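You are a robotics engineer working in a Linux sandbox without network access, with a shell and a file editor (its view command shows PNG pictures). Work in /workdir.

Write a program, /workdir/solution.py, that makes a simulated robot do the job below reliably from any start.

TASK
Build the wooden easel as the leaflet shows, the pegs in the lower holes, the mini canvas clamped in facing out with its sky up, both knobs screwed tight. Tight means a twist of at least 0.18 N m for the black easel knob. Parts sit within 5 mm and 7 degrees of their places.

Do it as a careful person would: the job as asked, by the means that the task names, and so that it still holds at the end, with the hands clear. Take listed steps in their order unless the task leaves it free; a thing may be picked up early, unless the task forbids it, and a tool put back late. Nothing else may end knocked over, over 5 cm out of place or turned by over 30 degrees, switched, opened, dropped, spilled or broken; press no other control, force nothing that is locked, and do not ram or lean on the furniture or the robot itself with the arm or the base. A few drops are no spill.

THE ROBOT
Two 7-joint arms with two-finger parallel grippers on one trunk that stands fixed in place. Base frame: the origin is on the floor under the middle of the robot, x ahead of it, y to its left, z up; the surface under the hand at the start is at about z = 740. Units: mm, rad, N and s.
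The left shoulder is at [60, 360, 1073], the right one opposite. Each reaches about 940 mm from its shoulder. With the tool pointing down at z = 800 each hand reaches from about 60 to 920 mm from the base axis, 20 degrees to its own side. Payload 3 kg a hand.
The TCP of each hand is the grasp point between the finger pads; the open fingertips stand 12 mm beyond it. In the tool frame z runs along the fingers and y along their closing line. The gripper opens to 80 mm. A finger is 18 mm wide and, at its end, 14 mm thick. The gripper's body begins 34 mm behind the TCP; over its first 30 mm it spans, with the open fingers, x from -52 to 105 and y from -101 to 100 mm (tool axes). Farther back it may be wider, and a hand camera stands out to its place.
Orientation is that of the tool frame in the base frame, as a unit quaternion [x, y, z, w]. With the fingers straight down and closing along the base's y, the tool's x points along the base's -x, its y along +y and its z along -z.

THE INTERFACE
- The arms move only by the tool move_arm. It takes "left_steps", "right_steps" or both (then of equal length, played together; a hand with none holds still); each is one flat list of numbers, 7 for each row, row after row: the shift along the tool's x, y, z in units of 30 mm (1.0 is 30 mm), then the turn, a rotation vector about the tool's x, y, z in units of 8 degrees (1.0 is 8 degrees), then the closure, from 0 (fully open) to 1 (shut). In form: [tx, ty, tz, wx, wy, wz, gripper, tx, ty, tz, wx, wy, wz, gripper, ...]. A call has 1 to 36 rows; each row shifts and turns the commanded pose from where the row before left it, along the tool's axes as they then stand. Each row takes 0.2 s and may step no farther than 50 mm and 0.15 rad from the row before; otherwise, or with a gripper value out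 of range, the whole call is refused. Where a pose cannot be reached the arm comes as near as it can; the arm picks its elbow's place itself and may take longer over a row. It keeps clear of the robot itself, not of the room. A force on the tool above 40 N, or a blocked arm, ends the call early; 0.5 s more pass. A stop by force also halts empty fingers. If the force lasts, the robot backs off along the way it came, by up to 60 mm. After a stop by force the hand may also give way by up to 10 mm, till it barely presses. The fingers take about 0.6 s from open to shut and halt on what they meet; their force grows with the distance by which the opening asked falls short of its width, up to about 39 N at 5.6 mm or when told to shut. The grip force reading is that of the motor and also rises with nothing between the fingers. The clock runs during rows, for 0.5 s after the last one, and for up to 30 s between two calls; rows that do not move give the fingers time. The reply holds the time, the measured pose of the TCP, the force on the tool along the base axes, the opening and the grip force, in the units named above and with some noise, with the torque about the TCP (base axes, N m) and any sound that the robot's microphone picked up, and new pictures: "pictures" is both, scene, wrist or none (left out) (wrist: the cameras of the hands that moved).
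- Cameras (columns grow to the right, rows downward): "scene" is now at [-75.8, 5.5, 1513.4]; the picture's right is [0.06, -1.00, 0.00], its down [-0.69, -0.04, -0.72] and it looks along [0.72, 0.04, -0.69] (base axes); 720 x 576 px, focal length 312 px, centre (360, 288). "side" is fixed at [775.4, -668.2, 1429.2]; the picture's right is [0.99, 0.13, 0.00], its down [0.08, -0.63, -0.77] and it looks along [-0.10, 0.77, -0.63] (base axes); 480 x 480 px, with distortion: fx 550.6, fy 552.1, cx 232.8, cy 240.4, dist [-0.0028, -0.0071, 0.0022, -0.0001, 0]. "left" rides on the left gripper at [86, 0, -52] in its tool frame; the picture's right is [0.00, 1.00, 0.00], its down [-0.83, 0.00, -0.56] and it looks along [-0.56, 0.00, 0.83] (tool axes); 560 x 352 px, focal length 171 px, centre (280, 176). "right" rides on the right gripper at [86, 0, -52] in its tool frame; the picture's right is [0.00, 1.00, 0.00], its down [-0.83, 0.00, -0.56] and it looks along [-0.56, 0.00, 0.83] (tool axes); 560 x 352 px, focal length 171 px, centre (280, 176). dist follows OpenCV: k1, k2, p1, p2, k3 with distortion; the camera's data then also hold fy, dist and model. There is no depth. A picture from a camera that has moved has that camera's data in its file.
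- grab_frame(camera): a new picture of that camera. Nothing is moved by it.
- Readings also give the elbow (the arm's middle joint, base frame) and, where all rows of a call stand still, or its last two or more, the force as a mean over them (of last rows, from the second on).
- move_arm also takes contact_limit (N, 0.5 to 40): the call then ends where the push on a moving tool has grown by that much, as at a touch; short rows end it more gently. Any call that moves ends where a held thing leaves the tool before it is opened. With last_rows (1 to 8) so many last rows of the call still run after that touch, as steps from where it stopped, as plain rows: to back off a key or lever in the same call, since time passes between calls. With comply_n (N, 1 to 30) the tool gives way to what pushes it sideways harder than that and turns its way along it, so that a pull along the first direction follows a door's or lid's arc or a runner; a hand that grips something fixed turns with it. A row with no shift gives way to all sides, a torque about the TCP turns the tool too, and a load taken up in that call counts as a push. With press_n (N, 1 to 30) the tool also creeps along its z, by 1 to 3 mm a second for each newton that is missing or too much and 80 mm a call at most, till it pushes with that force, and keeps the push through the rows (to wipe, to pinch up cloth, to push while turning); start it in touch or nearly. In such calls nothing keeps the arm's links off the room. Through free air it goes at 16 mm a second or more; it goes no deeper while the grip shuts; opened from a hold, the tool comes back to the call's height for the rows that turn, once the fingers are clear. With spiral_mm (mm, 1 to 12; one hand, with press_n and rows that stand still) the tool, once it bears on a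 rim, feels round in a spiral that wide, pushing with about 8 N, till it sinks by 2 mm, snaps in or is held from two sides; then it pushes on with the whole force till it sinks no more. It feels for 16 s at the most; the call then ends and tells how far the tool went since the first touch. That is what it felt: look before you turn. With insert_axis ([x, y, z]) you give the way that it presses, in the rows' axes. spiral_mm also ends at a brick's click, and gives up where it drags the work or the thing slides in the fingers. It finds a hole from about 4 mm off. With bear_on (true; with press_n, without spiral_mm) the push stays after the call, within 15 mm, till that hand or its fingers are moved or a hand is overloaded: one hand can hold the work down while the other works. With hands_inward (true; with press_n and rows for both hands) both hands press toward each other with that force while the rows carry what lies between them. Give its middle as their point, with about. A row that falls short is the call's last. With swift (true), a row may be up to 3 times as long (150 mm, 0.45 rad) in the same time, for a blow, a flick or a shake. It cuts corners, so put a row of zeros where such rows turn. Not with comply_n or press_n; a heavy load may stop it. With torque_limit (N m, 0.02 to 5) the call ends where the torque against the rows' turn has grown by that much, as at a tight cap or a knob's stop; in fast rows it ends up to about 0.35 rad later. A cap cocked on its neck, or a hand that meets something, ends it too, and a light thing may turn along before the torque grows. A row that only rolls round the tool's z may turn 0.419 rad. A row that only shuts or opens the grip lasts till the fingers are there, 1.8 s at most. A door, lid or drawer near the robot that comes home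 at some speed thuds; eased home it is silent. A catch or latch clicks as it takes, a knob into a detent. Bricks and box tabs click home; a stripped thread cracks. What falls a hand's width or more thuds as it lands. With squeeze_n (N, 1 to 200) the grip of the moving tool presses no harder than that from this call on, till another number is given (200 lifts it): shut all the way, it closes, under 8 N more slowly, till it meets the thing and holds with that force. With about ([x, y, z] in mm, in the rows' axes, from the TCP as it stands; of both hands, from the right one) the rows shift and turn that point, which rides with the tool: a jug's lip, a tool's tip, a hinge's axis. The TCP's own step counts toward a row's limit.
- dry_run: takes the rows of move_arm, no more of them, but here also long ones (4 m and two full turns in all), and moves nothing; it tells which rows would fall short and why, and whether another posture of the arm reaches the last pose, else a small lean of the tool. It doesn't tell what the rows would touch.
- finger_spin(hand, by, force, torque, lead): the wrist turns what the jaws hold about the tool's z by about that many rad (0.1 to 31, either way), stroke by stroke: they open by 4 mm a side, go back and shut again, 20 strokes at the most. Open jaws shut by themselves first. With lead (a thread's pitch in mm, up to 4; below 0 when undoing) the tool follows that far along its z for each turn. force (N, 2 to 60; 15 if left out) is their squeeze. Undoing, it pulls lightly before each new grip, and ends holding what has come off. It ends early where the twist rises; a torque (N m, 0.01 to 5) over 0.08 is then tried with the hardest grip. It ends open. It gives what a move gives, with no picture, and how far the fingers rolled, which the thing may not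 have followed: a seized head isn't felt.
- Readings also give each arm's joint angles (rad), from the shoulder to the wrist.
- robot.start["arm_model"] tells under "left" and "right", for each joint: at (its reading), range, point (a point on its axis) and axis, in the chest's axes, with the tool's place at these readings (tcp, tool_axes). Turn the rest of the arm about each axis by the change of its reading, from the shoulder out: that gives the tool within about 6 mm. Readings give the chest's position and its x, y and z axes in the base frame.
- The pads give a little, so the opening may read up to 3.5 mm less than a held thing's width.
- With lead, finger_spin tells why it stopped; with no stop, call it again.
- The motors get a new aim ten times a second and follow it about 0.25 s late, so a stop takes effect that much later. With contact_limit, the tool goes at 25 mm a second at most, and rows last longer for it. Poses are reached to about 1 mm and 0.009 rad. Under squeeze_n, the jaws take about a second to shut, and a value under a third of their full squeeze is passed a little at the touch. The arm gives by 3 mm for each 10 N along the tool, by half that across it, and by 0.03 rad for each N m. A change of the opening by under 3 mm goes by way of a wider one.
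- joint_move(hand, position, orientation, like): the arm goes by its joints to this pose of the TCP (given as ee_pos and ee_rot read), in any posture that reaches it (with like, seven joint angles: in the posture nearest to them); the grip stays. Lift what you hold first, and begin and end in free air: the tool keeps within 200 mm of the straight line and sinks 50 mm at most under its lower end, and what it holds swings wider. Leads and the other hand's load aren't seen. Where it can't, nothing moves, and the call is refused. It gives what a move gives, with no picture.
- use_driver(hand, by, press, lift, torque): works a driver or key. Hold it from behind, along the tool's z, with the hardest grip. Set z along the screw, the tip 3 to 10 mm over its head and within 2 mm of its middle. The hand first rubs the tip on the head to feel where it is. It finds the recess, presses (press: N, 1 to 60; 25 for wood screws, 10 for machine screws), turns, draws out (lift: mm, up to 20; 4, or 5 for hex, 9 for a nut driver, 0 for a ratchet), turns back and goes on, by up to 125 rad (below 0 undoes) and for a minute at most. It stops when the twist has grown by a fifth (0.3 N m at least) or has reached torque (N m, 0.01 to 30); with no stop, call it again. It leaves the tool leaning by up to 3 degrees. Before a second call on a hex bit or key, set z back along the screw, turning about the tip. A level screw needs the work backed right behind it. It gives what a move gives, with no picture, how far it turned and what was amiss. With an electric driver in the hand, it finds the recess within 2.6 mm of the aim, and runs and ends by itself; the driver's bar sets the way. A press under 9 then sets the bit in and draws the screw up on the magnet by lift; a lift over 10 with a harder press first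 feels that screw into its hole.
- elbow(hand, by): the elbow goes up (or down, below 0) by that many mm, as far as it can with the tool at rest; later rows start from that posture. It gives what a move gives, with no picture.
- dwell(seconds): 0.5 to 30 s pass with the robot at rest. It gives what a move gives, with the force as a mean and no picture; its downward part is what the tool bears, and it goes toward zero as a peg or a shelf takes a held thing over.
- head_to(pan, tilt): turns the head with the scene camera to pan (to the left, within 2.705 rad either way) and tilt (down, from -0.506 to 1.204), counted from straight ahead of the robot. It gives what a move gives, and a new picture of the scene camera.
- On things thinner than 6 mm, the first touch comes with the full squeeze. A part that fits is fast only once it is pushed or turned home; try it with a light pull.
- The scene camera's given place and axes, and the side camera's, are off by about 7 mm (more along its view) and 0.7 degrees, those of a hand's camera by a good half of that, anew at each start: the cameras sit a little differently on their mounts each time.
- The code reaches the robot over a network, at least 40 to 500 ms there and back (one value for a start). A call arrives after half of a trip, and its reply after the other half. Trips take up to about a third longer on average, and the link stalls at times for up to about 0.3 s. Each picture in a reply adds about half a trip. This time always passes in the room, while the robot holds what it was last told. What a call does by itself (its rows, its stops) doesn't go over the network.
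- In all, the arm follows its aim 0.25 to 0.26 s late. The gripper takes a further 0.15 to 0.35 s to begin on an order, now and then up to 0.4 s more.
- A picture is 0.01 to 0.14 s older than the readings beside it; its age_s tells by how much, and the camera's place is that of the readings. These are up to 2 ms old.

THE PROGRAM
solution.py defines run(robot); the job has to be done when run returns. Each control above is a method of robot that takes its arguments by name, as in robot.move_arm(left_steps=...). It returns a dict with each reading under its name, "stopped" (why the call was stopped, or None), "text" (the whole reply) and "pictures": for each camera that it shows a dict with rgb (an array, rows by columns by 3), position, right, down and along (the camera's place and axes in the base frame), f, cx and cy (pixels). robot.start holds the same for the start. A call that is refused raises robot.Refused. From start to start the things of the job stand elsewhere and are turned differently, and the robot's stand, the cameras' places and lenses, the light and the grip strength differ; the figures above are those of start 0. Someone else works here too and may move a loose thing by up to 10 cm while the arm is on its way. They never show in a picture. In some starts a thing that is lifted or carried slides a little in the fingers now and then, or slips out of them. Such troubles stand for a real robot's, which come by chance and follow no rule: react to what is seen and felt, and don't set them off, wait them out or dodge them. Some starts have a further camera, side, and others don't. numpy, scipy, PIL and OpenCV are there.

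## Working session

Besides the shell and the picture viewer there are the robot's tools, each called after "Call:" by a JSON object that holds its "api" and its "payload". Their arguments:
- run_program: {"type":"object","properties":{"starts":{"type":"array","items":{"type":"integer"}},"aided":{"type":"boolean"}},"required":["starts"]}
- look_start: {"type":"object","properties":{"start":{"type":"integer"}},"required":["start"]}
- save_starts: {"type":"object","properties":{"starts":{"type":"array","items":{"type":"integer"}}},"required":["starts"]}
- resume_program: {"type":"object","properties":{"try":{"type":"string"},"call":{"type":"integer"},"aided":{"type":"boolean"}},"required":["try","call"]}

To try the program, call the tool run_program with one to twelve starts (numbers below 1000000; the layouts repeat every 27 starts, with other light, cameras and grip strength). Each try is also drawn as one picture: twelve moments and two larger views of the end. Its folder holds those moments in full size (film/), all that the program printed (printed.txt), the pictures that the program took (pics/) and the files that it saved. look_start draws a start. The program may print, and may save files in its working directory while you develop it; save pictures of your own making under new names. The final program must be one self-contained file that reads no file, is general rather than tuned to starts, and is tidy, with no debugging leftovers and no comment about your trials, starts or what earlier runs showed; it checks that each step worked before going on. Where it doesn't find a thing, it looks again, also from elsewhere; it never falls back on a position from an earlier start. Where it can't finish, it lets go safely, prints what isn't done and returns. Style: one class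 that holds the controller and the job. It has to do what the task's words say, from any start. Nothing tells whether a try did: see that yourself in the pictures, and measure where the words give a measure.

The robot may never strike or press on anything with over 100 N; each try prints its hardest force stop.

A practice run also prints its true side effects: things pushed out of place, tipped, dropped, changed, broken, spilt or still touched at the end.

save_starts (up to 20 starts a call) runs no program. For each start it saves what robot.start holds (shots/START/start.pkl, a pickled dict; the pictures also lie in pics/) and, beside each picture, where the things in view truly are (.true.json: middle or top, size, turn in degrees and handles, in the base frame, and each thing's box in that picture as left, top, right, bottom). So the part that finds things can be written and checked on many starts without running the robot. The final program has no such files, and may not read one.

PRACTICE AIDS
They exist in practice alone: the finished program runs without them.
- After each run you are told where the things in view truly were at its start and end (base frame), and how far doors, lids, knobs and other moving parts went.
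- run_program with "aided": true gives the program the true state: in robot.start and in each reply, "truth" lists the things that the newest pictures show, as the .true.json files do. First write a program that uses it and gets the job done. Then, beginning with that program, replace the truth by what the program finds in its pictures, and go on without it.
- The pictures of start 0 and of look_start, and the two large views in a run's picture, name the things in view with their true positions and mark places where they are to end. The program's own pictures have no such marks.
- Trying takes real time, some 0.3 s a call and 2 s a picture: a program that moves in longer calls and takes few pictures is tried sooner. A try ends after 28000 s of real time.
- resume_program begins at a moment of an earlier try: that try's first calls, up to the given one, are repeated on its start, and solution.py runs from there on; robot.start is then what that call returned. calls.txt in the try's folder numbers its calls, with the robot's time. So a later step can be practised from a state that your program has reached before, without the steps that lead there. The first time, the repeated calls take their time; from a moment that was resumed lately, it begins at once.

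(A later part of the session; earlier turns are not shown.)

```bash
cd /workdir; cat src/s_job.py
```

```text
    # ------------------------------------------------------------ taking, carrying and letting go

    def confirm(self, hand, part, spread=0):
        """Looks at a loose part and takes up its exact place; spread widens the search (mm)."""
        starts = [moved(part.pose, spread * np.array([x, y, 0])) for x, y in FEELING[:7 if spread else 1]]
        merit = self.best_of([self.look(hand)], part, starts, 2.5, 3 if spread else 1.5)
        if merit < (FOUND if part.kind in SPINS else SURE):
            self.place(part, None)
            raise RuntimeError('the %s is not where it was' % part.kind)

    def take(self, plan):
        part, hand, grip = plan.part, plan.hand, plan.grip
        self.grip[hand], self.opening[hand], part.pose = grip, grip.opening, part.pose @ plan.spin
        self.travel(hand, part.pose @ grip.pose @ HOVER, [part.pose @ grip.pose])
        self.confirm(hand, part)
        part.home, at, self.at_work[hand] = part.pose, part.pose @ grip.pose, True
        if grip.mode == 'press':
            self.line(hand, moved(at, 8 * Z))
            if self.line(hand, moved(at, -6 * Z), step=1.5, contact_limit=2):
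                raise RuntimeError('the fingers do not feel the %s' % part.kind)
            self.line(hand, moved(self.aim[hand], -5.5 * Z))
        else:
            self.line(hand, at @ shift(z=-32))
            if not self.line(hand, at, step=4, contact_limit=4):
                if apart(self.tool[hand], at)[0] > 3.5:
                    raise RuntimeError('the hand meets something on its way to the %s' % part.kind)
                self.line(hand, moved(self.aim[hand], 0.8 * Z))
            else:
                self.settle(hand, at)
            self.fingers(hand, 0, squeeze_n=8 if grip.mode == 'soft' else 200)
            if abs(self.width[hand] - grip.width) > (3 if grip.mode == 'firm' else 9):
                raise RuntimeError('the fingers did not close on the %s' % part.kind)
        if part.kind not in SPINS:
            self.confirm(hand, part)
        self.in_tool[hand] = inverse(self.aim[hand]) @ part.pose
        if grip.mode == 'firm':     # the pads centre the part and square it up
            off = inverse(self.tool[hand]) @ part.pose @ grip.pose
            self.in_tool[hand] = twist(np.r_[off[:3, 3] * (1, 0, 1), rotvec(off[:3, :3]) * Y]) @ inverse(grip.pose)
        self.held[hand] = part
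        if grip.lift and not self.line(hand, moved(self.aim[hand], grip.lift * Z), step=8):
            raise RuntimeError('the %s does not lift' % part.kind)

    def holding(self, hand, T):
        """The tool's pose with the held part at T."""
        return T @ inverse(self.in_tool[hand])

    def offset(self, hand, frame):
        return (inverse(frame) @ self.held[hand].pose)[:3, 3]

    def carry(self, hand, poses, then=()):
        tools = [self.holding(hand, T) for T in (*poses, *then)]
        if self.grip[hand].lift:
            self.travel(hand, tools[0], tools[1:])
        if len(poses) > 1 and not self.drive(hand, through([self.aim[hand], *tools[1:len(poses)]], 8, 4)):
            raise RuntimeError('the %s was stopped on its way' % self.held[hand].kind)

    def bring(self, hand, T):
        self.line(hand, self.holding(hand, T), step=10)
        self.settle(hand, self.holding(hand, T), 0.4)

    def push(self, hand, frame, height, force, step=1.0):
        """Moves the held part along the frame's z to a height, or till it is stopped. Tells how far it got."""
        goal = moved(self.aim[hand], (height - self.offset(hand, frame)[2]) * frame[:3, 2])
        self.line(hand, goal, step, contact_limit=force)
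        return self.offset(hand, frame)[2]

    def let_go(self, hand, back=45):
        grip, self.held[hand] = self.grip[hand], None
        if grip.mode == 'press':
            self.line(hand, moved(self.aim[hand], 15 * Z), step=5)
        else:
            self.fingers(hand, grip.opening, squeeze_n=200)
        self.line(hand, self.aim[hand] @ shift(z=-20), step=5)
        self.line(hand, self.aim[hand] @ shift(z=20 - back))
        self.at_work[hand] = False

    def set_down(self, hand, T):
        """Lowers the held part on to the table at T, lets go and looks whether it stays there."""
        part, level = self.held[hand], pose(T[:3, 3])
        if self.grip[hand].lift:
            self.settle(hand, self.aim[hand])
            height = self.push(hand, level, -8, 1.5 if part.kind == 'peg' else 3, 1.5 if part.kind == 'peg' else 3)
            if height > (7 if part.kind == 'peg' else 20):
                raise RuntimeError('the %s does not reach the table' % part.kind)
        self.let_go(hand, 45 if self.grip[hand].lift else 70)
        self.place(part, T)
        self.confirm(hand, part, 0 if self.grip[hand].lift else 12)

    def relocate(self, plan):
        self.take(plan)
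        self.carry(plan.hand, plan.way.poses[:-1], plan.way.poses[-1:])
        self.set_down(plan.hand, plan.way.poses[-1])
        self.rest(plan.hand)

    # ------------------------------------------------------------ making room

    def on_free_table(self, part, poses, gap, more=()):
        """The gap between the part and other things at each pose; 0 where it is too small or off the table."""
        poses = np.array(poses)
        gaps = clearance(poses, self.shape(part), self.surroundings(part) + list(more), 60 if part.kind == 'peg' else 32)
        corners = lattice(SOLIDS[part.kind]) @ poses[:, :3, :3].transpose(0, 2, 1) + poses[:, None, :3, 3]
        return np.where((gaps >= gap) & (self.inside_table(corners).min(1) > 5), gaps, 0)

    def level_way(self, part, goal, angle, lift, cost):
        """The way that takes the part level over the table, turning by the angle; None if it is not free."""
        middle = (part.pose @ bulk(part.kind)[0])[:3, 3]
        travel = (goal @ bulk(part.kind)[0])[:3, 3] - middle
        poses = [pose(middle + t * travel + lift * Z) @ turn(Z, t * angle) @ pose(-middle) @ part.pose
                 for t in np.linspace(0, 1, 9)]
        gaps = clearance(through(poses, 10, 4), self.shape(part), self.surroundings(part), 10)
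        at_start = clearance(poses[0], self.shape(part), self.surroundings(part), 10)[0]
        if gaps.min() < min(8, at_start - 0.5):
            return None
        return SimpleNamespace(poses=poses + [moved(poses[-1], -lift * Z)], cost=cost)

    def grip_cost(self, part, poses):
        """For each of the part's poses, the cost of the best plain grip with either hand."""
        grips = [grip for grip in GRIPS[part.kind] if grip.fits and grip.cost == 0]
        costs = [self.ease(hand, part, np.array(poses) @ turn(Z, angle), grips)
                 for hand in HANDS for angle in SPINS.get(part.kind, [0])[::4]]
        return np.min(costs, (0, 2))

    def later_plans(self, part, T):
        """Plans that take the part from T to each of its open seats, when the easel has got that far."""
        future = self.future()
        others = [other for other in self.known([part, self.base])
                  if other.seat is None and clearance(other.pose, SOLIDS[other.kind], future)[0] > 0]
        base, twin = copy.copy(self.base), copy.copy(part)
        base.pose, twin.pose = self.site, T
        for count, step in enumerate(STEPS):
            if step.kind == part.kind and not self.is_done(step):
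                trial = self.imagine(placed(self.site, built(count)))
                trial.base, trial.parts = base, [base, twin, *others]
                yield trial.plan_step(step, [twin])

    def spots(self, part, keep_out):
        """Ways to free places on the table from which the part can be taken easily."""
        centre, half = bulk(part.kind)
        middle, length = (part.pose @ centre)[:3, 3], (part.pose @ centre)[:3, half.argmax()]
        level = turn(Z, -np.degrees(np.arctan2(length[1], length[0]))) @ pose(-middle) @ part.pose
        level = moved(level, (TABLE - apply(level, lattice(SOLIDS[part.kind]))[:, 2].min()) * Z)
        poses = np.array([shift(x, y) @ turn(Z, angle) @ level
                          for x in range(540, 801, 30) for y in range(-560, 661, 20)
                          for angle in ([0] if part.kind in SPINS else [0, 90, 180, 270])])
        gaps = self.on_free_table(part, poses, 20, keep_out)
        middles = (poses @ centre)[:, :3, 3]
        away = np.linalg.norm(middles - self.site[:3, 3], axis=1)
        costs = ((-0.08 if part.kind == 'upright' else 0.03) * away - gaps
                 + 0.5 * np.maximum(60 - self.inside_table(middles), 0) + 0.1 * np.maximum(middles[:, 0] - 680, 0))
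        best = np.array([i for i in np.argsort(costs) if gaps[i]][:150], int)
        if len(best):
            costs[best] += self.imagine(self.future()).grip_cost(part, poses[best])
        ways, tried = [], []
        for i in best[np.argsort(costs[best])]:
            if len(tried) == 16 or len(ways) >= 4 * len(SPINS.get(part.kind, [0])[::3]) or costs[i] == np.inf:
                break
            if all(max(apart(poses[i], T)) > 35 + 4 * len(tried) for T in tried):
                tried.append(poses[i])
                if part.kind == 'canvas' or all(self.later_plans(part, poses[i])):
                    turned = [poses[i] @ turn(Z, angle) for angle in SPINS.get(part.kind, [0])[::3]]
                    ways += [SimpleNamespace(poses=[moved(T, 45 * Z), T], cost=costs[i]) for T in turned]
        return ways

    def draw_near(self, part):
        """Slides a part that the fingers cannot get at to where they can."""
        ways = []
        for distance, angle in itertools.product((30, 60, 100, 150, 200), ROUND):
            goal = moved(part.pose, apply(turn(Z, angle), distance * X))
            if self.on_free_table(part, [goal], 15)[0]:
                ways.append(self.level_way(part, goal, 0, 0, 0.1 * distance))
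        ways = [way for way in ways if way]
        if ways:
            costs = self.grip_cost(part, [way.poses[-1] for way in ways])
            ways = [SimpleNamespace(poses=way.poses, cost=way.cost + cost)
                    for way, cost in zip(ways, costs) if cost < np.inf]
        plan = self.choose(part, DRAGS.get(part.kind), ways)
        if plan is None:
            raise RuntimeError('no hand gets at the %s' % part.kind)
        self.relocate(plan)

    def put_aside(self, part, keep_out):
        """Moves the part to a free place. Tells whether a hand could get at it."""
        plan = self.choose(part, GRIPS[part.kind], self.spots(part, keep_out))
        if plan:
            self.relocate(plan)
        return bool(plan)

    def future(self):
        """The room that the easel will take."""
        return placed(self.site, SOLIDS['base'] + built(3))

    def corridor(self):
        """The room that the base needs on its way to the site, and the hands around it there."""
        stations = np.linspace(self.base.pose[:3, 3], self.site[:3, 3], 4)
        sweep = [box((-r, -s, 0), (r, s, 60), pose(at)) for at in stations for r, s in ((145, 85), (85, 145), (120, 120))]
        return sweep * int(apart(self.base.pose, self.site)[0] > 40) + [box((-150, -140, 0), (150, 110, 300), self.site)]

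    def choose_site(self):
        """A place near the robot where both hands can work on the easel, its front to the robot."""
        others = [part for part in self.known(self.group(self.base)) if part.kind not in ('upright', 'peg')]
        sites = np.array([shift(x, y, TABLE) @ turn(Z, -90) for x in range(610, 681, 10) for y in range(-60, 101, 10)])
        gaps = clearance(sites, SOLIDS['base'], self.room + self.solids(others), 25)
        margins = np.array([self.inside_table(apply(T, lattice(SOLIDS['base']))).min() for T in sites])
        costs = 0.5 * sites[:, 0, 3] + 0.4 * np.abs(sites[:, 1, 3] + 10) - gaps + 1000 * ((gaps < 10) | (margins < 6))
        self.site = sites[np.argmin(costs)]

    def clear_site(self):
        self.choose_site()
        for _ in range(8):
            corridor = self.corridor()
            in_way = [part for kind in ('upright', 'peg') for part in self.loose(kind)
                      if clearance(part.pose, SOLIDS[part.kind], corridor)[0] < 0]
            if not any(self.put_aside(part, corridor) for part in in_way):
                stuck = [part for part in in_way if part.kind == 'upright']
                if not stuck:
                    return
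                self.draw_near(stuck[0])

    def set_base(self):
        """Brings the base to the site, if need be in several moves."""
        base = self.base
        for _ in range(6):
            self.clear_site()
            distance, angle = apart(base.pose, self.site)
            if distance < 12 and angle < 3:
                self.site = base.pose
                return
            angle = (heading(self.site) - heading(base.pose) + 180) % 360 - 180
            angles = [angle] + [angle - np.copysign(360, angle)] * int(abs(angle) > 120)
            ways = {'carry': [], 'drag': []}
            for whole, share, turned in itertools.product(angles, (1, 0.75, 0.5, 0.3), (1, 0.7, 0.4, 0)):
                goal = moved(base.pose, share * (self.site - base.pose)[:3, 3]) @ turn(Z, turned * whole)
                cost = (1 - share) * distance + (1 - turned) * abs(whole) + 80 * (share * turned < 1)
                if self.on_free_table(base, [goal], 8)[0]:
                    lifted = (self.level_way(base, goal, turned * whole, lift, cost + lift) for lift in (12, 35, 65))
                    ways['carry'].append(next(filter(None, lifted), None))
                    ways['drag'].append(self.level_way(base, goal, turned * whole, 0, cost))
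            plan = (self.choose(base, GRIPS['base'], list(filter(None, ways['carry'])))
                    or self.choose(base, DRAGS['base'], list(filter(None, ways['drag']))))
            if plan is None:
                break
            self.relocate(plan)
        raise RuntimeError('the base cannot be brought near')

    def gather_pegs(self):
        """Brings forward the pegs that could not be reached past the erected easel."""
        for peg in self.loose('peg'):
            costs = [plan.grip.cost if plan else np.inf for plan in self.later_plans(peg, peg.pose)]
            if max(costs) > 30 and not self.put_aside(peg, self.corridor()) and max(costs) == np.inf:
                self.reach_past_canvas(peg)

    def reach_past_canvas(self, peg):
        """Stands the canvas on the table for a while, to get at a peg that is behind it."""
        canvas = self.loose('canvas')[0]
        home = canvas.pose
        shoulder = self.arm['right' if peg.pose[1, 3] < 0 else 'left'].points[1]
        reach = [box((-70, -70, 0), (70, 70, 200), pose(at * (1, 1, 0) + TABLE * Z))
                 for at in np.linspace(peg.pose[:3, 3], shoulder, 12)[:4]]
        if not self.put_aside(canvas, reach + grown(self.future(), 10)):
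            raise RuntimeError('no hand gets at a peg')
        moved_peg = self.put_aside(peg, self.corridor() + grown(placed(home, SOLIDS['canvas']), 30))
        plan = self.choose(canvas, GRIPS['canvas'], [SimpleNamespace(poses=[moved(home, 45 * Z), home], cost=0)])
        if plan:
            self.relocate(plan)
        if not moved_peg:
            raise RuntimeError('no hand gets at a peg')

    # ------------------------------------------------------------ fitting the parts

    def rail(self):
        return self.base.pose @ RAIL

    def uprights(self):
        return [part for part in self.group(self.base) if part.kind == 'upright']

    def is_done(self, step):
        return any(part.seat is not None and part.step is step for part in self.parts)

    def plan_step(self, step, parts):
        seat = self.rail() @ step.seat
        above = shift(0, step.aside, step.top + 16)
        ways = [SimpleNamespace(poses=[seat @ above @ turn(Z, angle), seat @ turn(Z, angle)], cost=0, turn=angle)
                for angle in step.turns]
        grips = [grip for grip in GRIPS[step.kind] if grip.fits]
        return next(filter(None, (self.choose(part, grips, ways) for part in parts)), None)

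    def inspect(self, *more):
        """Looks with both hands how the easel stands, and fits further freedoms from the same pictures.

        Tells how well the pictures bear out the parts that these freedoms move."""
        views, group = [self.look(hand) for hand in HANDS], self.group(self.base)
        easel = self.sliding(group, 1.5, 0.7)
        leans = [self.freedom([part], part.pose @ shift(z=SOCKET / 2), (0, 0, 0), (0.5, 0.5, 0))
                 for part in self.uprights()]
        cameras = [self.freedom([], None, (0.5, 0.5, 0.5), (0.1, 0.1, 0.1), hand) for hand in HANDS]
        mounting = dict(self.mounting)
        self.fit(views, [easel, *cameras, *leans, *more], scan=[easel, *more])
        self.merits = merits = [self.support(views, part) for part in (self.base, *(f.parts[0] for f in more))]
        self.mounting = mounting
        for part in group[1:]:
            part.seat = inverse(self.rail()) @ part.pose
        if merits[0] < FOUND:
            self.place(self.base, None)
            raise RuntimeError('the easel is not where it was')
        return min(merits)

    def opening_for(self, step):
        """The step's seat, set off by as much as the uprights lean where the part meets them."""
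        rail, x = self.rail(), step.seat[0, 3]
        if step.kind == 'upright':
            return rail @ step.seat
        height = apply(step.seat, step.gate * Z)[2]
        tops = np.array(sorted(apply(part.seat, (SOCKET + height) * Z).tolist() for part in self.uprights()))
        share = 0.5 + x / 120
        off = (1 - share) * tops[0] + share * tops[1] - (x, 0, height)
        across = tops[1] - tops[0]
        return rail @ shift(*off[:2]) @ turn(Z, np.degrees(np.arctan2(across[1], across[0])) * (x == 0)) @ step.seat

    def thread(self, hand, step, angle):
        """Feels for the opening and pushes the held part home. Tells whether it got there."""
        mouth, seat = self.opening_for(step), self.rail() @ step.seat
        gate = step.gate
        if step.kind == 'knob':     # its way is short, so the stud's tip is felt first
            self.bring(hand, mouth @ shift(4.5, 0, step.top + 5) @ turn(Z, angle))
            gate += self.push(hand, mouth, step.gate - 2, 2) - step.top
            self.push(hand, mouth, step.top + 5, 8, 4)
        for x, y in step.feel * np.array(FEELING):
            self.bring(hand, mouth @ shift(x, y, step.top + 4) @ turn(Z, angle))
            if self.push(hand, mouth, gate - 3, 3, 1 if step.top - gate < 10 else 2) < gate:
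                break
            self.push(hand, mouth, step.top + 4, 8, 4)
        else:
            return False
        if step.kind == 'knob':
            return self.screw(hand)
        if gate > 60:       # the uprights guide it from here
            self.line(hand, self.holding(hand, seat @ shift(z=8)), step=5, contact_limit=step.force)
        for force in (1, 1.6, 2.4):
            if self.push(hand, seat, -5, force * step.force, 1.5) < 3.5:
                return True
            self.push(hand, seat, self.offset(hand, seat)[2] + 2, 8)
        return False

    def plug(self, hand, step, angle):
        """Sets an upright into its socket: one corner first, then straightened against two walls."""
        socket = self.rail() @ step.seat @ shift(z=SOCKET) @ turn(Z, angle)
        toward = np.sign(apply(self.in_tool[hand], [X, Y])[:, 2] - self.in_tool[hand][2, 3] + 1e-3)
        side = -toward * (1, 1) if abs(self.in_tool[hand][2, 0]) > 0.5 else -toward

        def corner_at(inward, height, lean, **options):
            T = socket @ pose((*side * inward, height)) @ turn((-side[1], side[0], 0), lean) @ pose((*-8 * side, 0))
            self.line(hand, self.holding(hand, T), **options)
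            return apply(inverse(socket) @ self.held[hand].pose, (*8 * side, 0))

        corner_at(4.5, 4, 12)
        corner = corner_at(4.5, -5, 12, step=2, contact_limit=2)
        corner_at(10, corner[2] - 0.5, 12, step=2)
        corner = corner_at(10, corner[2] - 6, 12, step=2, contact_limit=3)
        corner_at(corner[:2] * side, corner[2] - 1.5, 0, step=3, degrees=2)
        return corner_at(8.3, -SOCKET - 7, 0, step=3, contact_limit=step.force)[2] < 4 - SOCKET

    def screw(self, hand):
        """Turns the knob down its stud till it is tight."""
        part, self.held[hand] = self.held[hand], None
        self.place(part, None)
        for _ in range(4):
            reply = self.note(self.robot.finger_spin(hand=hand, by=16, force=15, torque=0.25, lead=1.0))
            self.aim[hand] = self.tool[hand]
            if 'torque asked for' in (reply['stopped'] or ''):
                return True
        raise RuntimeError('the knob does not come tight')

    def fit_part(self, step):
        """One step of the leaflet: fetches a part, fits it and looks whether it sits."""
        if self.is_done(step):
            return
        for _ in range(3):
            parts = self.loose(step.kind)
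            if not parts:
                raise RuntimeError('the %s is not to be seen' % step.kind)
            plan = self.plan_step(step, parts)
            if plan:
                break
            if step.kind in DRAGS or not self.put_aside(parts[0], self.corridor()):
                self.draw_near(parts[0])
        else:
            raise RuntimeError('the %s cannot be brought to its place' % step.kind)
        part, hand = plan.part, plan.hand
        self.take(plan)
        self.carry(hand, plan.way.poses[:1], plan.way.poses[1:])
        for _ in range(3):
            if self.inspect(self.freedom([part], self.tool[hand], (1.5, 0.1, 1.5), (0.2, 1, 0.2))) < FOUND:
                raise RuntimeError('the %s does not lie in the fingers as it should' % part.kind)
            self.in_tool[hand] = inverse(self.tool[hand]) @ part.pose
            if (self.plug if step.kind == 'upright' else self.thread)(hand, step, plan.way.turn):
                break
            self.push(hand, self.rail() @ step.seat, step.top + 10, 15, 4)
            self.bring(hand, plan.way.poses[0])
        else:
            raise RuntimeError('the %s does not go in' % step.kind)
        self.let_go(hand)
        part.seat, part.step = step.seat, step
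        self.place(self.base, self.base.pose)
        self.check_seat(hand, part)
        self.rest(hand)

    def check_seat(self, hand, part):
        merit = self.inspect(self.freedom([part], part.pose, (0.3, 0.3, 2), (0.3, 0.3, 0.3)))
        if merit < FOUND or apart(part.seat, part.step.seat)[0] > 4.5:
            part.seat = part.pose = None
            raise RuntimeError('the %s does not sit in its place' % part.kind)

    # ------------------------------------------------------------ the job

    def find_parts(self):
        if not self.surveys:
            self.survey()
        missing = [part.kind for part in self.parts if part.pose is None and part.kind not in FIXTURES]
        if missing:
            raise RuntimeError('not to be seen: ' + ', '.join(missing))

    def clear_hands(self):
        """Puts back what a hand still holds, and takes the arms out of the way."""
        for hand in sorted(HANDS, key=lambda hand: self.tool[hand][0, 3], reverse=True):
            self.aim[hand] = self.tool[hand]
            part = self.held[hand]
            if part and self.grip[hand].lift:
                self.carry(hand, [moved(part.home, 45 * Z)], [part.home])
                self.set_down(hand, part.home)
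            elif self.at_work[hand]:
                self.let_go(hand)
            self.rest(hand)

    def attempt(self, action, *arguments):
        try:
            action(*arguments)
        except (RuntimeError, self.robot.Refused) as trouble:
            print('Trouble:', trouble)
            return False
        return True

    def run(self, first=0):
        tasks = [('finding the parts', self.find_parts), ('setting up the base', self.set_base),
                 ('gathering the pegs', self.gather_pegs)]
        tasks += [('fitting the ' + step.kind, self.fit_part, step) for step in STEPS]
        for i, (_, *task) in enumerate(tasks):
            if i < first: continue
            self.TASK(i)
            for _ in range(5):
                if self.attempt(*task):
                    break
                any(self.attempt(self.clear_hands) for _ in range(3))
                self.attempt(self.survey)
            else:
                print('Not done:', ', '.join(task[0] for task in tasks[i:]))
                return
        print('The easel is built.')


def run(robot):
    Easel(robot).run()
```

```bash
cd /workdir; cat dev.py x_log.py res.py fake.py t_plan.py allplan.sh t_st.py t_view.py t_vis.py; ls; ls runs
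```

```text
import pickle
np.set_printoptions(precision=1,suppress=True,linewidth=170)
KIND={'easel base':'base','easel upright':'upright','brush trough':'trough','canvas ledge':'ledge','dark canvas clamp':'clamp','crown rail':'crown','ledge peg':'peg','black easel knob':'knob','mini canvas':'canvas','fittings block':'block','slotted canvas block':'stand'}
VERBOSE=False
def DEBUG(part,shares,found):
    if VERBOSE: print('      ',part.kind,part.pose[:3,3],'%.0f'%heading(part.pose),np.round(100*np.array(shares)),'%.2f %d'%(found.mean(),len(found)))
def truepose(t):
    k=KIND[t['name']]; T=pose(t['centre'])@turn(Z,t['yaw'])
    if k=='upright' and t['tilt']>45: return T@turn(Y,-90)@shift(0,0,-130)
    T[2,3]=t['foot_top_z'][0]; return T
def world(truth):
    return [SimpleNamespace(kind=KIND[t['name']],pose=truepose(t),seat=None) for t in truth if t['name'] in KIND]
def err(p,T):
    if p.pose is None: return 'NONE'
    c=[t for t in T if t.kind==p.kind]
    if not c: return '?'
    t=min(c,key=lambda t:apart(t.pose,p.pose)[0]); c=(0,0,130) if p.kind=='upright' else (0,0,0)
    d=apply(p.pose,c)-apply(t.pose,c); a=apart(t.pose,p.pose)[1]
    return '%.1f,%.1f'%tuple(d[:2])+('z%.0f'%d[2] if abs(d[2])>1 else '')+('' if p.kind in('peg','knob') else '/%.1f'%(min(a,180-a) if p.kind in('crown','stand') else a))

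import time,traceback
LOG=open('log.txt','w'); CALLS=open('moves.txt','w')
def log(*a): print(*a,file=LOG,flush=True)
def f1(v): return ','.join('%.1f'%x for x in v)
def six(T): return f1(T[:3,3])+'|'+f1(np.degrees(rotvec(T[:3,:3])))
class Dev(Easel):
    truth=(); calls=0; pics=0
    def note(s,reply):
        s.calls+=1; r=super().note(reply)
        h=getattr(s,'cur','left'); print(s.calls-1,'%.1f'%reply['t'],h[0],f1(s.tool[h][:3,3]),'F',f1(reply[h+'_ft_force']),'T',f1(10*np.array(reply[h+'_torque'])),'w%.1f'%s.width[h],'STOP' if reply.get('stopped') else '','>'.join(f.name for f in traceback.extract_stack()[-6:-1] if f.name not in('drive','line','attempt','run')),file=CALLS,flush=True)
        st=reply.get('stopped'); heard=[l for l in reply.get('text','').split('\n') if 'heard' in l.lower()]
        if (st and 'as much as was asked' not in st) or heard: log('   ! c%d'%s.calls,st,heard)
        return r
    def drive(s,hand,*a,**k): s.cur=hand; return super().drive(hand,*a,**k)
    def look(s,hand):
        o=s.robot.grab_frame(camera=hand); s.calls+=1; s.pics+=1; s.truth=o.get('truth') or (); s.recent={t['name']+str(np.round(np.array(t['centre'])/9)):t for t in s.truth}|(s.recent if getattr(s,'at',0)==s.calls-1 else {}); s.at=s.calls; s.truth=list(s.recent.values()); p=o['pictures'][hand]
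        v=s.view_of(hand,p); v.n=s.pics; s.seen={(t['name'],tuple(t['centre'])):t for t in s.truth}|getattr(s,'seen',{})
        d=dict(p); d['rgb']=cv2.imencode('.png',p['rgb'])[1]
        st={k:x for k,x in s.__dict__.items() if k not in('robot','seen','last')}
        pickle.dump((hand,d,st),open('view%03d.pkl'%s.pics,'wb')); s.last=v
        return v
    def terr(s,p):
        if p.pose is None: return 'NONE'
        c=[t for t in s.truth if KIND.get(t['name'])==p.kind]
        if not c: return '?'
        pts=apply(p.pose,[lattice(SOLIDS[p.kind]).min(0),lattice(SOLIDS[p.kind]).max(0)]).mean(0)
        t=min(c,key=lambda t:np.linalg.norm(pts-t['centre'])); return 'e'+f1(pts-t['centre'])+(' y%.1f t%.0f/%s'%((heading(p.pose)-t['yaw']+90)%180-90,np.degrees(np.arccos(p.pose[2,2])),t['tilt']) if p.kind not in SPINS else ' t%s'%t['tilt'])
    def recognise(s,views):
        t=time.process_time(); super().recognise(views); T=world(s.seen.values())
        log('survey c%d t%.0f cpu%.0f views%d room%d'%(s.calls,s.reply['t'],time.process_time()-t,len(views),len(s.room)),*[six(s.mounting[h]) for h in HANDS])
        log('  ',' '.join('%s %.2f %s'%(p.kind[:3],s.support(views,p) if p.pose is not None else 0,err(p,T)) for p in s.parts if p.seat is None))
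    def survey(s): s.seen={}; super().survey()
    def best_of(s,*a,**k): s.merit=super().best_of(*a,**k); return s.merit
    def confirm(s,hand,part,spread=0):
        was=part.pose
        try: super().confirm(hand,part,spread)
        finally: log('  confirm v%d m%.2f d%s %s'%(s.pics,s.merit,f1(apart(was,part.pose)) if part.pose is not None else '-',s.terr(part)))
    def take(s,plan):
        g=plan.grip; e=plan.way.poses[-1]@bulk(plan.part.kind)[0]
        log('TAKE c%d t%.0f %s %s %s%d'%(s.calls,s.reply['t'],plan.part.kind,plan.hand,g.mode,g.cost),'' if hasattr(plan.way,'turn') else '>%d,%d,%d'%(*e[:2,3],heading(e)))
        super().take(plan); log('  held w%.1f f%.0f'%(s.width[plan.hand],s.reply[plan.hand+'_finger_force']),six(s.in_tool[plan.hand]@g.pose))
    def inspect(s,*more):
        b=s.base.pose; ps=[p for f in more for p in f.parts]; was=[p.pose for p in ps]
        try: return super().inspect(*more)
        finally:
            if s.base.pose is not None: log('  inspect v%d m%s base d%s %s'%(s.pics,f1(10*np.array(s.merits)),f1(apart(b,s.base.pose)),s.terr(s.base)),*['%s d%s %s'%(p.kind,f1((inverse(w)@p.pose)[:3,3]),s.terr(p)) for p,w in zip(ps,was)],'lean',*[f1(apply(u.seat,(0,0,236))[:2]-u.step.seat[:2,3]) for u in s.uprights()])
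            else: log('  inspect v%d m%s'%(s.pics,f1(10*np.array(s.merits))))
    def state(s): return {k:x for k,x in s.__dict__.items() if k not in('robot','last','seen','truth')}
    def TASK(s,i): s.task=i; pickle.dump(s.state(),open('task%d.pkl'%i,'wb'))
    def push(s,hand,frame,height,force,step=1.0):
        a=s.offset(hand,frame); r=super().push(hand,frame,height,force,step)
        if height<a[2]: log('    push %s>%.0f: %s F%s'%(f1(a),height,f1(s.offset(hand,frame)),f1(s.reply[hand+'_ft_force'])))
        return r
    def plug(s,hand,step,angle):
        r=super().plug(hand,step,angle); log('    plug',r,f1(s.offset(hand,s.rail()@step.seat))); return r
    def attempt(s,action,*a):
        try: action(*a)
        except (RuntimeError,s.robot.Refused) as e:
            log('TROUBLE c%d'%s.calls,e,'@','>'.join(f.name for f in traceback.extract_tb(e.__traceback__)[1:])); print('Trouble:',e)
            pickle.dump(s.state(),open('trouble%d.pkl'%s.calls,'wb')); return False
        return True
def run(robot):
    if 'STATE' in globals():
        import base64,zlib
        s=Dev.__new__(Dev); s.__dict__=pickle.loads(zlib.decompress(base64.b64decode(STATE))); s.robot=robot; s.seen={}
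        for p in s.parts:
            if p.seat is not None: p.step=min((q for q in STEPS if q.kind==p.kind),key=lambda q:apart(q.seat,p.step.seat)[0])
        s.run(s.task)
    else: s=Dev(robot); s.run()
    log('END t%.0f cpu%.0f'%(s.reply['t'],time.process_time()),sum(p.seat is not None for p in s.parts))
import sys,glob,pickle,zlib,base64,os
d=glob.glob('runs/%03d_*'%int(sys.argv[1])+(sys.argv[3] if len(sys.argv)>3 else ''))[0]; raw=open(d+'/task%s.pkl'%sys.argv[2],'rb').read()
os.system('sh b.sh x_log.py'); open('solution.py','a').write('STATE=%r\n'%base64.b64encode(zlib.compress(raw)))
print(os.path.basename(d),'call',pickle.loads(raw)['calls']-1)
import pickle
class Fake:
    """kinematics only"""
    class Refused(Exception): pass
    def __init__(s,L):
        s.start=st=pickle.load(open(f'/workdir/shots/{L}/start.pkl','rb')); e=Easel.__new__(Easel); e.held={}; e.note(st); s.block=0
        chest=pose(st['chest position'],np.array(st['chest axes']).T)
        s.arm={h:arm_from_model(st['arm_model'][h],chest) for h in HANDS}; s.q=dict(e.joints); s.T=dict(e.tool); s.w=dict(e.width); s.t=0; s.least=9; s.short=0
    def reply(s):
        o=dict(t=s.t,stopped=None,text='')
        for h in HANDS:
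            o.update({h+'_ee_pos':s.T[h][:3,3].copy(),h+'_ee_rot':Rotation.from_matrix(s.T[h][:3,:3]).as_quat(),h+'_joint angles':s.q[h],h+'_grip_width':s.w[h],h+'_ft_force':[0,0,0],h+'_torque':[0,0,0],h+'_finger_force':0})
        return o
    def move_arm(s,left_steps=None,right_steps=None,**k):
        for h,rows in(('left',left_steps),('right',right_steps)):
            if rows:
                for r in np.reshape(rows,(-1,7)):
                    assert np.linalg.norm(r[:3])*30<=50 and np.radians(np.linalg.norm(r[3:6])*8)<=0.15,r
                    s.T[h]=s.T[h]@twist(np.r_[r[:3]*30,np.radians(r[3:6]*8)]); q,ok=solve(s.arm[h],s.T[h],s.q[h],12); s.q[h]=q[0]; s.w[h]=max(80*(1-r[6]),s.block); s.t+=.2
                    s.short+=not ok[0]; s.least=min(s.least,joint_room(s.arm[h],q)[0])
        s.t+=.8; return s.reply()
    def joint_move(s,hand,position,orientation,like=None):
        s.T[hand]=pose(position,Rotation.from_quat(orientation).as_matrix()); s.q[hand]=solve(s.arm[hand],s.T[hand],like)[0][0]; s.t+=3; return s.reply()
exec(open('load.py').read())
from truth import things
import traceback
class Sim(Easel):
    def __init__(s,L):
        super().__init__(Fake(L)); s.L=L; s.T=world(things(L)); s.log=[]
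        if not any(t.kind=='stand' for t in s.T):
            c=[t for t in s.T if t.kind=='canvas'][0]; s.T.append(SimpleNamespace(kind='stand',pose=moved(c.pose,-12*Z)))
    def survey(s):
        if s.surveys: raise SystemError
        s.surveys=1; T=list(s.T)
        for p in s.parts:
            i=[t.kind for t in T].index(p.kind); p.pose=T.pop(i).pose
            if p.kind in('peg','knob'): p.pose[:3,:3]=np.eye(3)
        src={9:36,12:39,14:41,17:44,22:49,23:50,1:55,2:56,7:61}.get(s.L,61)
        s.room,s.outline=pickle.load(open('v/room%d.pkl'%src,'rb'))
        s.room=[b for b in s.room if point_gaps(lattice(s.solids(s.parts),(3,3,2)),[b]).min()>12]
        s.rest('right'); s.rest('left')
    def TASK(s,i): pass
    def confirm(s,*a): pass
    def inspect(s,*a): return 1
    def check_seat(s,*a): pass
    def screw(s,hand): s.held[hand]=None; return True
    def fingers(s,hand,opening,**k):
        s.robot.block=s.want if opening==0 else 0; super().fingers(hand,opening,**k)
    def line(s,hand,goal,step=20,degrees=5,**k):
        return super().line(hand,goal,step,degrees,**k) and k.get('contact_limit')!=2
    def push(s,hand,frame,height,force,step=1): 
        s.line(hand,moved(s.aim[hand],(max(height,0)-s.offset(hand,frame)[2])*frame[:3,2]),10); return s.offset(hand,frame)[2]-(1.0 if force==3 else 0)+6*(force==2)
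    def take(s,plan):
        s.want=plan.grip.width; g=plan.grip; e=plan.way.poses[-1]@bulk(plan.part.kind)[0]
        s.log.append('%s%s%s%d'%(plan.part.kind[:3],plan.hand[0].upper(),'' if g.mode=='firm' else g.mode[0],g.cost)+('' if hasattr(plan.way,'turn') else '>%d,%d,%d'%(*e[:2,3],heading(e)) ))
        super().take(plan)
    def attempt(s,action,*a): action(*a); return True
if __name__=='__main__':
  for L in map(int,sys.argv[1:]):
    t=time.time(); s=Sim(L); out='ok'
    try: 
        import io,contextlib
        with contextlib.redirect_stdout(io.StringIO()): s.run()
    except RuntimeError as e:
        out='FAIL %s @%s'%(e,'>'.join(f.name for f in traceback.extract_tb(e.__traceback__)[3:])); pickle.dump(s.__dict__,open('v/fail%d.pkl'%L,'wb'))
    print(L,out,'cpu %.0f t %.0f short %d room %.2f'%(time.time()-t,s.robot.t,s.robot.short,s.robot.least),' '.join(s.log),flush=True)
export OMP_NUM_THREADS=1 OPENBLAS_NUM_THREADS=1
echo ${@:-$(seq 0 26)} | xargs -n1 -P2 timeout 200 python t_plan.py > v/p0.txt 2>&1; sort -n v/p0.txt | sed 's/ uprL0 uprL0 troL0 pegR0 pegR0 ledL0/ ../; s/ knoR0 knoR0/ ../' | cut -c1-330
exec(open('load.py').read())
def load_state(path):
    s=Easel.__new__(Easel); s.__dict__=pickle.load(open(glob.glob(path)[0],'rb')); s.base=s.parts[0]; return s
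def why(s,h,p,g,poses,spin=0):
    t=s.imagine(); t.opening[h]=t.width[h]=g.opening; at=p.pose@turn(Z,spin)@g.pose
    ok=t.glide(h,[at@HOVER,at,moved(at,g.lift*Z)],p); print('take',ok,t.joints[h],s.ease(h,p,[p.pose@turn(Z,spin),poses[-1]],[g]).ravel())
    if not ok: return
    t.held[h],t.in_tool[h],t.width[h]=p,inverse(g.pose),g.width; T=[P@g.pose for P in poses]; Q,r=t.postures(h,T[:1]); print(' ends',Q[0][r[0]>0].round(1).tolist()[:4],r.max())
    paths=list(t.candidates(h,T[0])); poses,track,poss=t.follow(h,paths,t.joints[h]); 
    _,on,go=t.follow(h,[through(T,30,7)]*len(paths),track[:,-1]); print(' ',poss*1+go*poss)
    print(' ',[(int(k),int(clearance(poses[k],t.body(h),t.obstacles(h)).min()),int(clearance(poses[k],t.body(h),TABLETOP).min()),int(t.link_gaps(h,np.r_[track[k],on[k]],t.obstacles(h)).min())) for k in np.nonzero(poss&go)[0][:9]])
def why_step(s,i):
    step=STEPS[i]; seat=s.rail()@step.seat; grips=[g for g in GRIPS[step.kind] if g.fits]
    for p in s.loose(step.kind):
        print(p.kind,p.pose[:3,3])
        for h in HANDS:
            a=s.ease(h,p,p.pose@[turn(Z,a) for a in SPINS.get(p.kind,[0])],grips); b=s.ease(h,p,[seat@turn(Z,a) for a in step.turns],grips)
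            print(h,'take',a.min(0),'place',b.min(0))
            for k in np.argsort(a.min(0)+b.min(0))[:2]:
                if np.isfinite(a.min(0)+b.min(0))[k]:
                    an=step.turns[b[:,k].argmin()]; why(s,h,p,grips[k],[seat@shift(0,step.aside,step.top+16)@turn(Z,an),seat@turn(Z,an)],list(SPINS.get(p.kind,[0]))[a[:,k].argmin()])
def show(*ss): sheet([draw(s.parts,'',0.6,s.room,s.outline) for s in ss],1)
exec(open('load.py').read())
def load_view(run,n):
    hand,d,st=pickle.load(open(glob.glob('runs/%03d_*/view%03d.pkl'%(run,n))[0] if isinstance(run,int) else '%s/view%03d.pkl'%(run,n),'rb'))
    d=dict(d); d['rgb']=cv2.imdecode(d['rgb'],-1)
    s=Easel.__new__(Easel); s.__dict__=st; s.base=s.parts[0]
    return s,s.view_of(hand,d),hand
if __name__=='__main__':
    ims=[]
    for a in sys.argv[2:]:
        s,v,h=load_view(int(sys.argv[1]) if sys.argv[1].isdigit() else sys.argv[1],int(a)); im=overlay(s,v,k=1.5); cv2.putText(im,a,(4,14),0,0.5,(0,0,255)); ims.append(im)
    sheet(ims,2 if len(ims)>1 else 1)
exec(open('load.py').read())
ims=[]
for d in sorted(glob.glob('runs/027_*')):
    if [a for a in sys.argv[1:] if a!='v'] and d[-2:] not in sys.argv[1:]: continue
    VERBOSE='v' in sys.argv
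    t=time.time(); s,views,T=survey_set(d); s.recognise(views); VERBOSE=False
    print(d[-2:],'%.0fs'%(time.time()-t),len(s.room),*[np.r_[s.mounting[h][:3,3],np.degrees(rotvec(s.mounting[h][:3,:3]))].round(1) for h in HANDS],s.inside_table(np.array([600.,0,0])))
    print('  ',' '.join('%s %.2f %s'%(p.kind[:3],s.support(views,p) if p.pose is not None else 0,err(p,T)) for p in s.parts))
    ims.append(draw(s.parts,d[-2:],extra=s.room,outline=s.outline)); pickle.dump((s.room,s.outline),open('v/room%s.pkl'%d[-2:],'wb'))
sheet(ims)
allplan.sh
b.sh
dev.py
e1.py
e10.py
e11.py
e12.py
e13.py
e14.py
e2.py
e3.py
e4.py
e5.py
e6.py
e7.py
e8.py
e9.py
e_common.py
ex1.py
fake.py
fit1.py
geo.py
kin.py
lib0.py
load.py
mont.py
ortho.py
pics
plotlay.py
res.py
runs
shots
solution.py
src
src_old4
start0
t_can.py
t_ch.py
t_col.py
t_conf.py
t_dbg.py
t_ev.py
t_ev2.py
t_fake.py
t_kin.py
t_lay.py
t_link.py
t_peg.py
t_plan.py
t_st.py
t_stuck.py
t_tab.py
t_v2.py
t_view.py
t_vis.py
t_zoom.py
truth.py
v
x_log.py
003_start0
004_start0
005_start12
006_start15
007_start5
008_start0
009_start0
010_start0
011_start5
012_start0
013_start27
013_start28
013_start29
013_start30
013_start31
013_start32
013_start33
013_start34
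014_start0
015_start0
016_start0
017_start0
018_start0
019_start0
020_start0
021_start0
022_start0
023_start0
024_start0
025_start0
026_start0
027_start36
027_start39
027_start41
027_start44
027_start49
027_start50
027_start55
027_start56
027_start61
028_start64
029_start64
030_start81
030_start83
030_start84
030_start85
030_start86
030_start87
030_start89
030_start91
```

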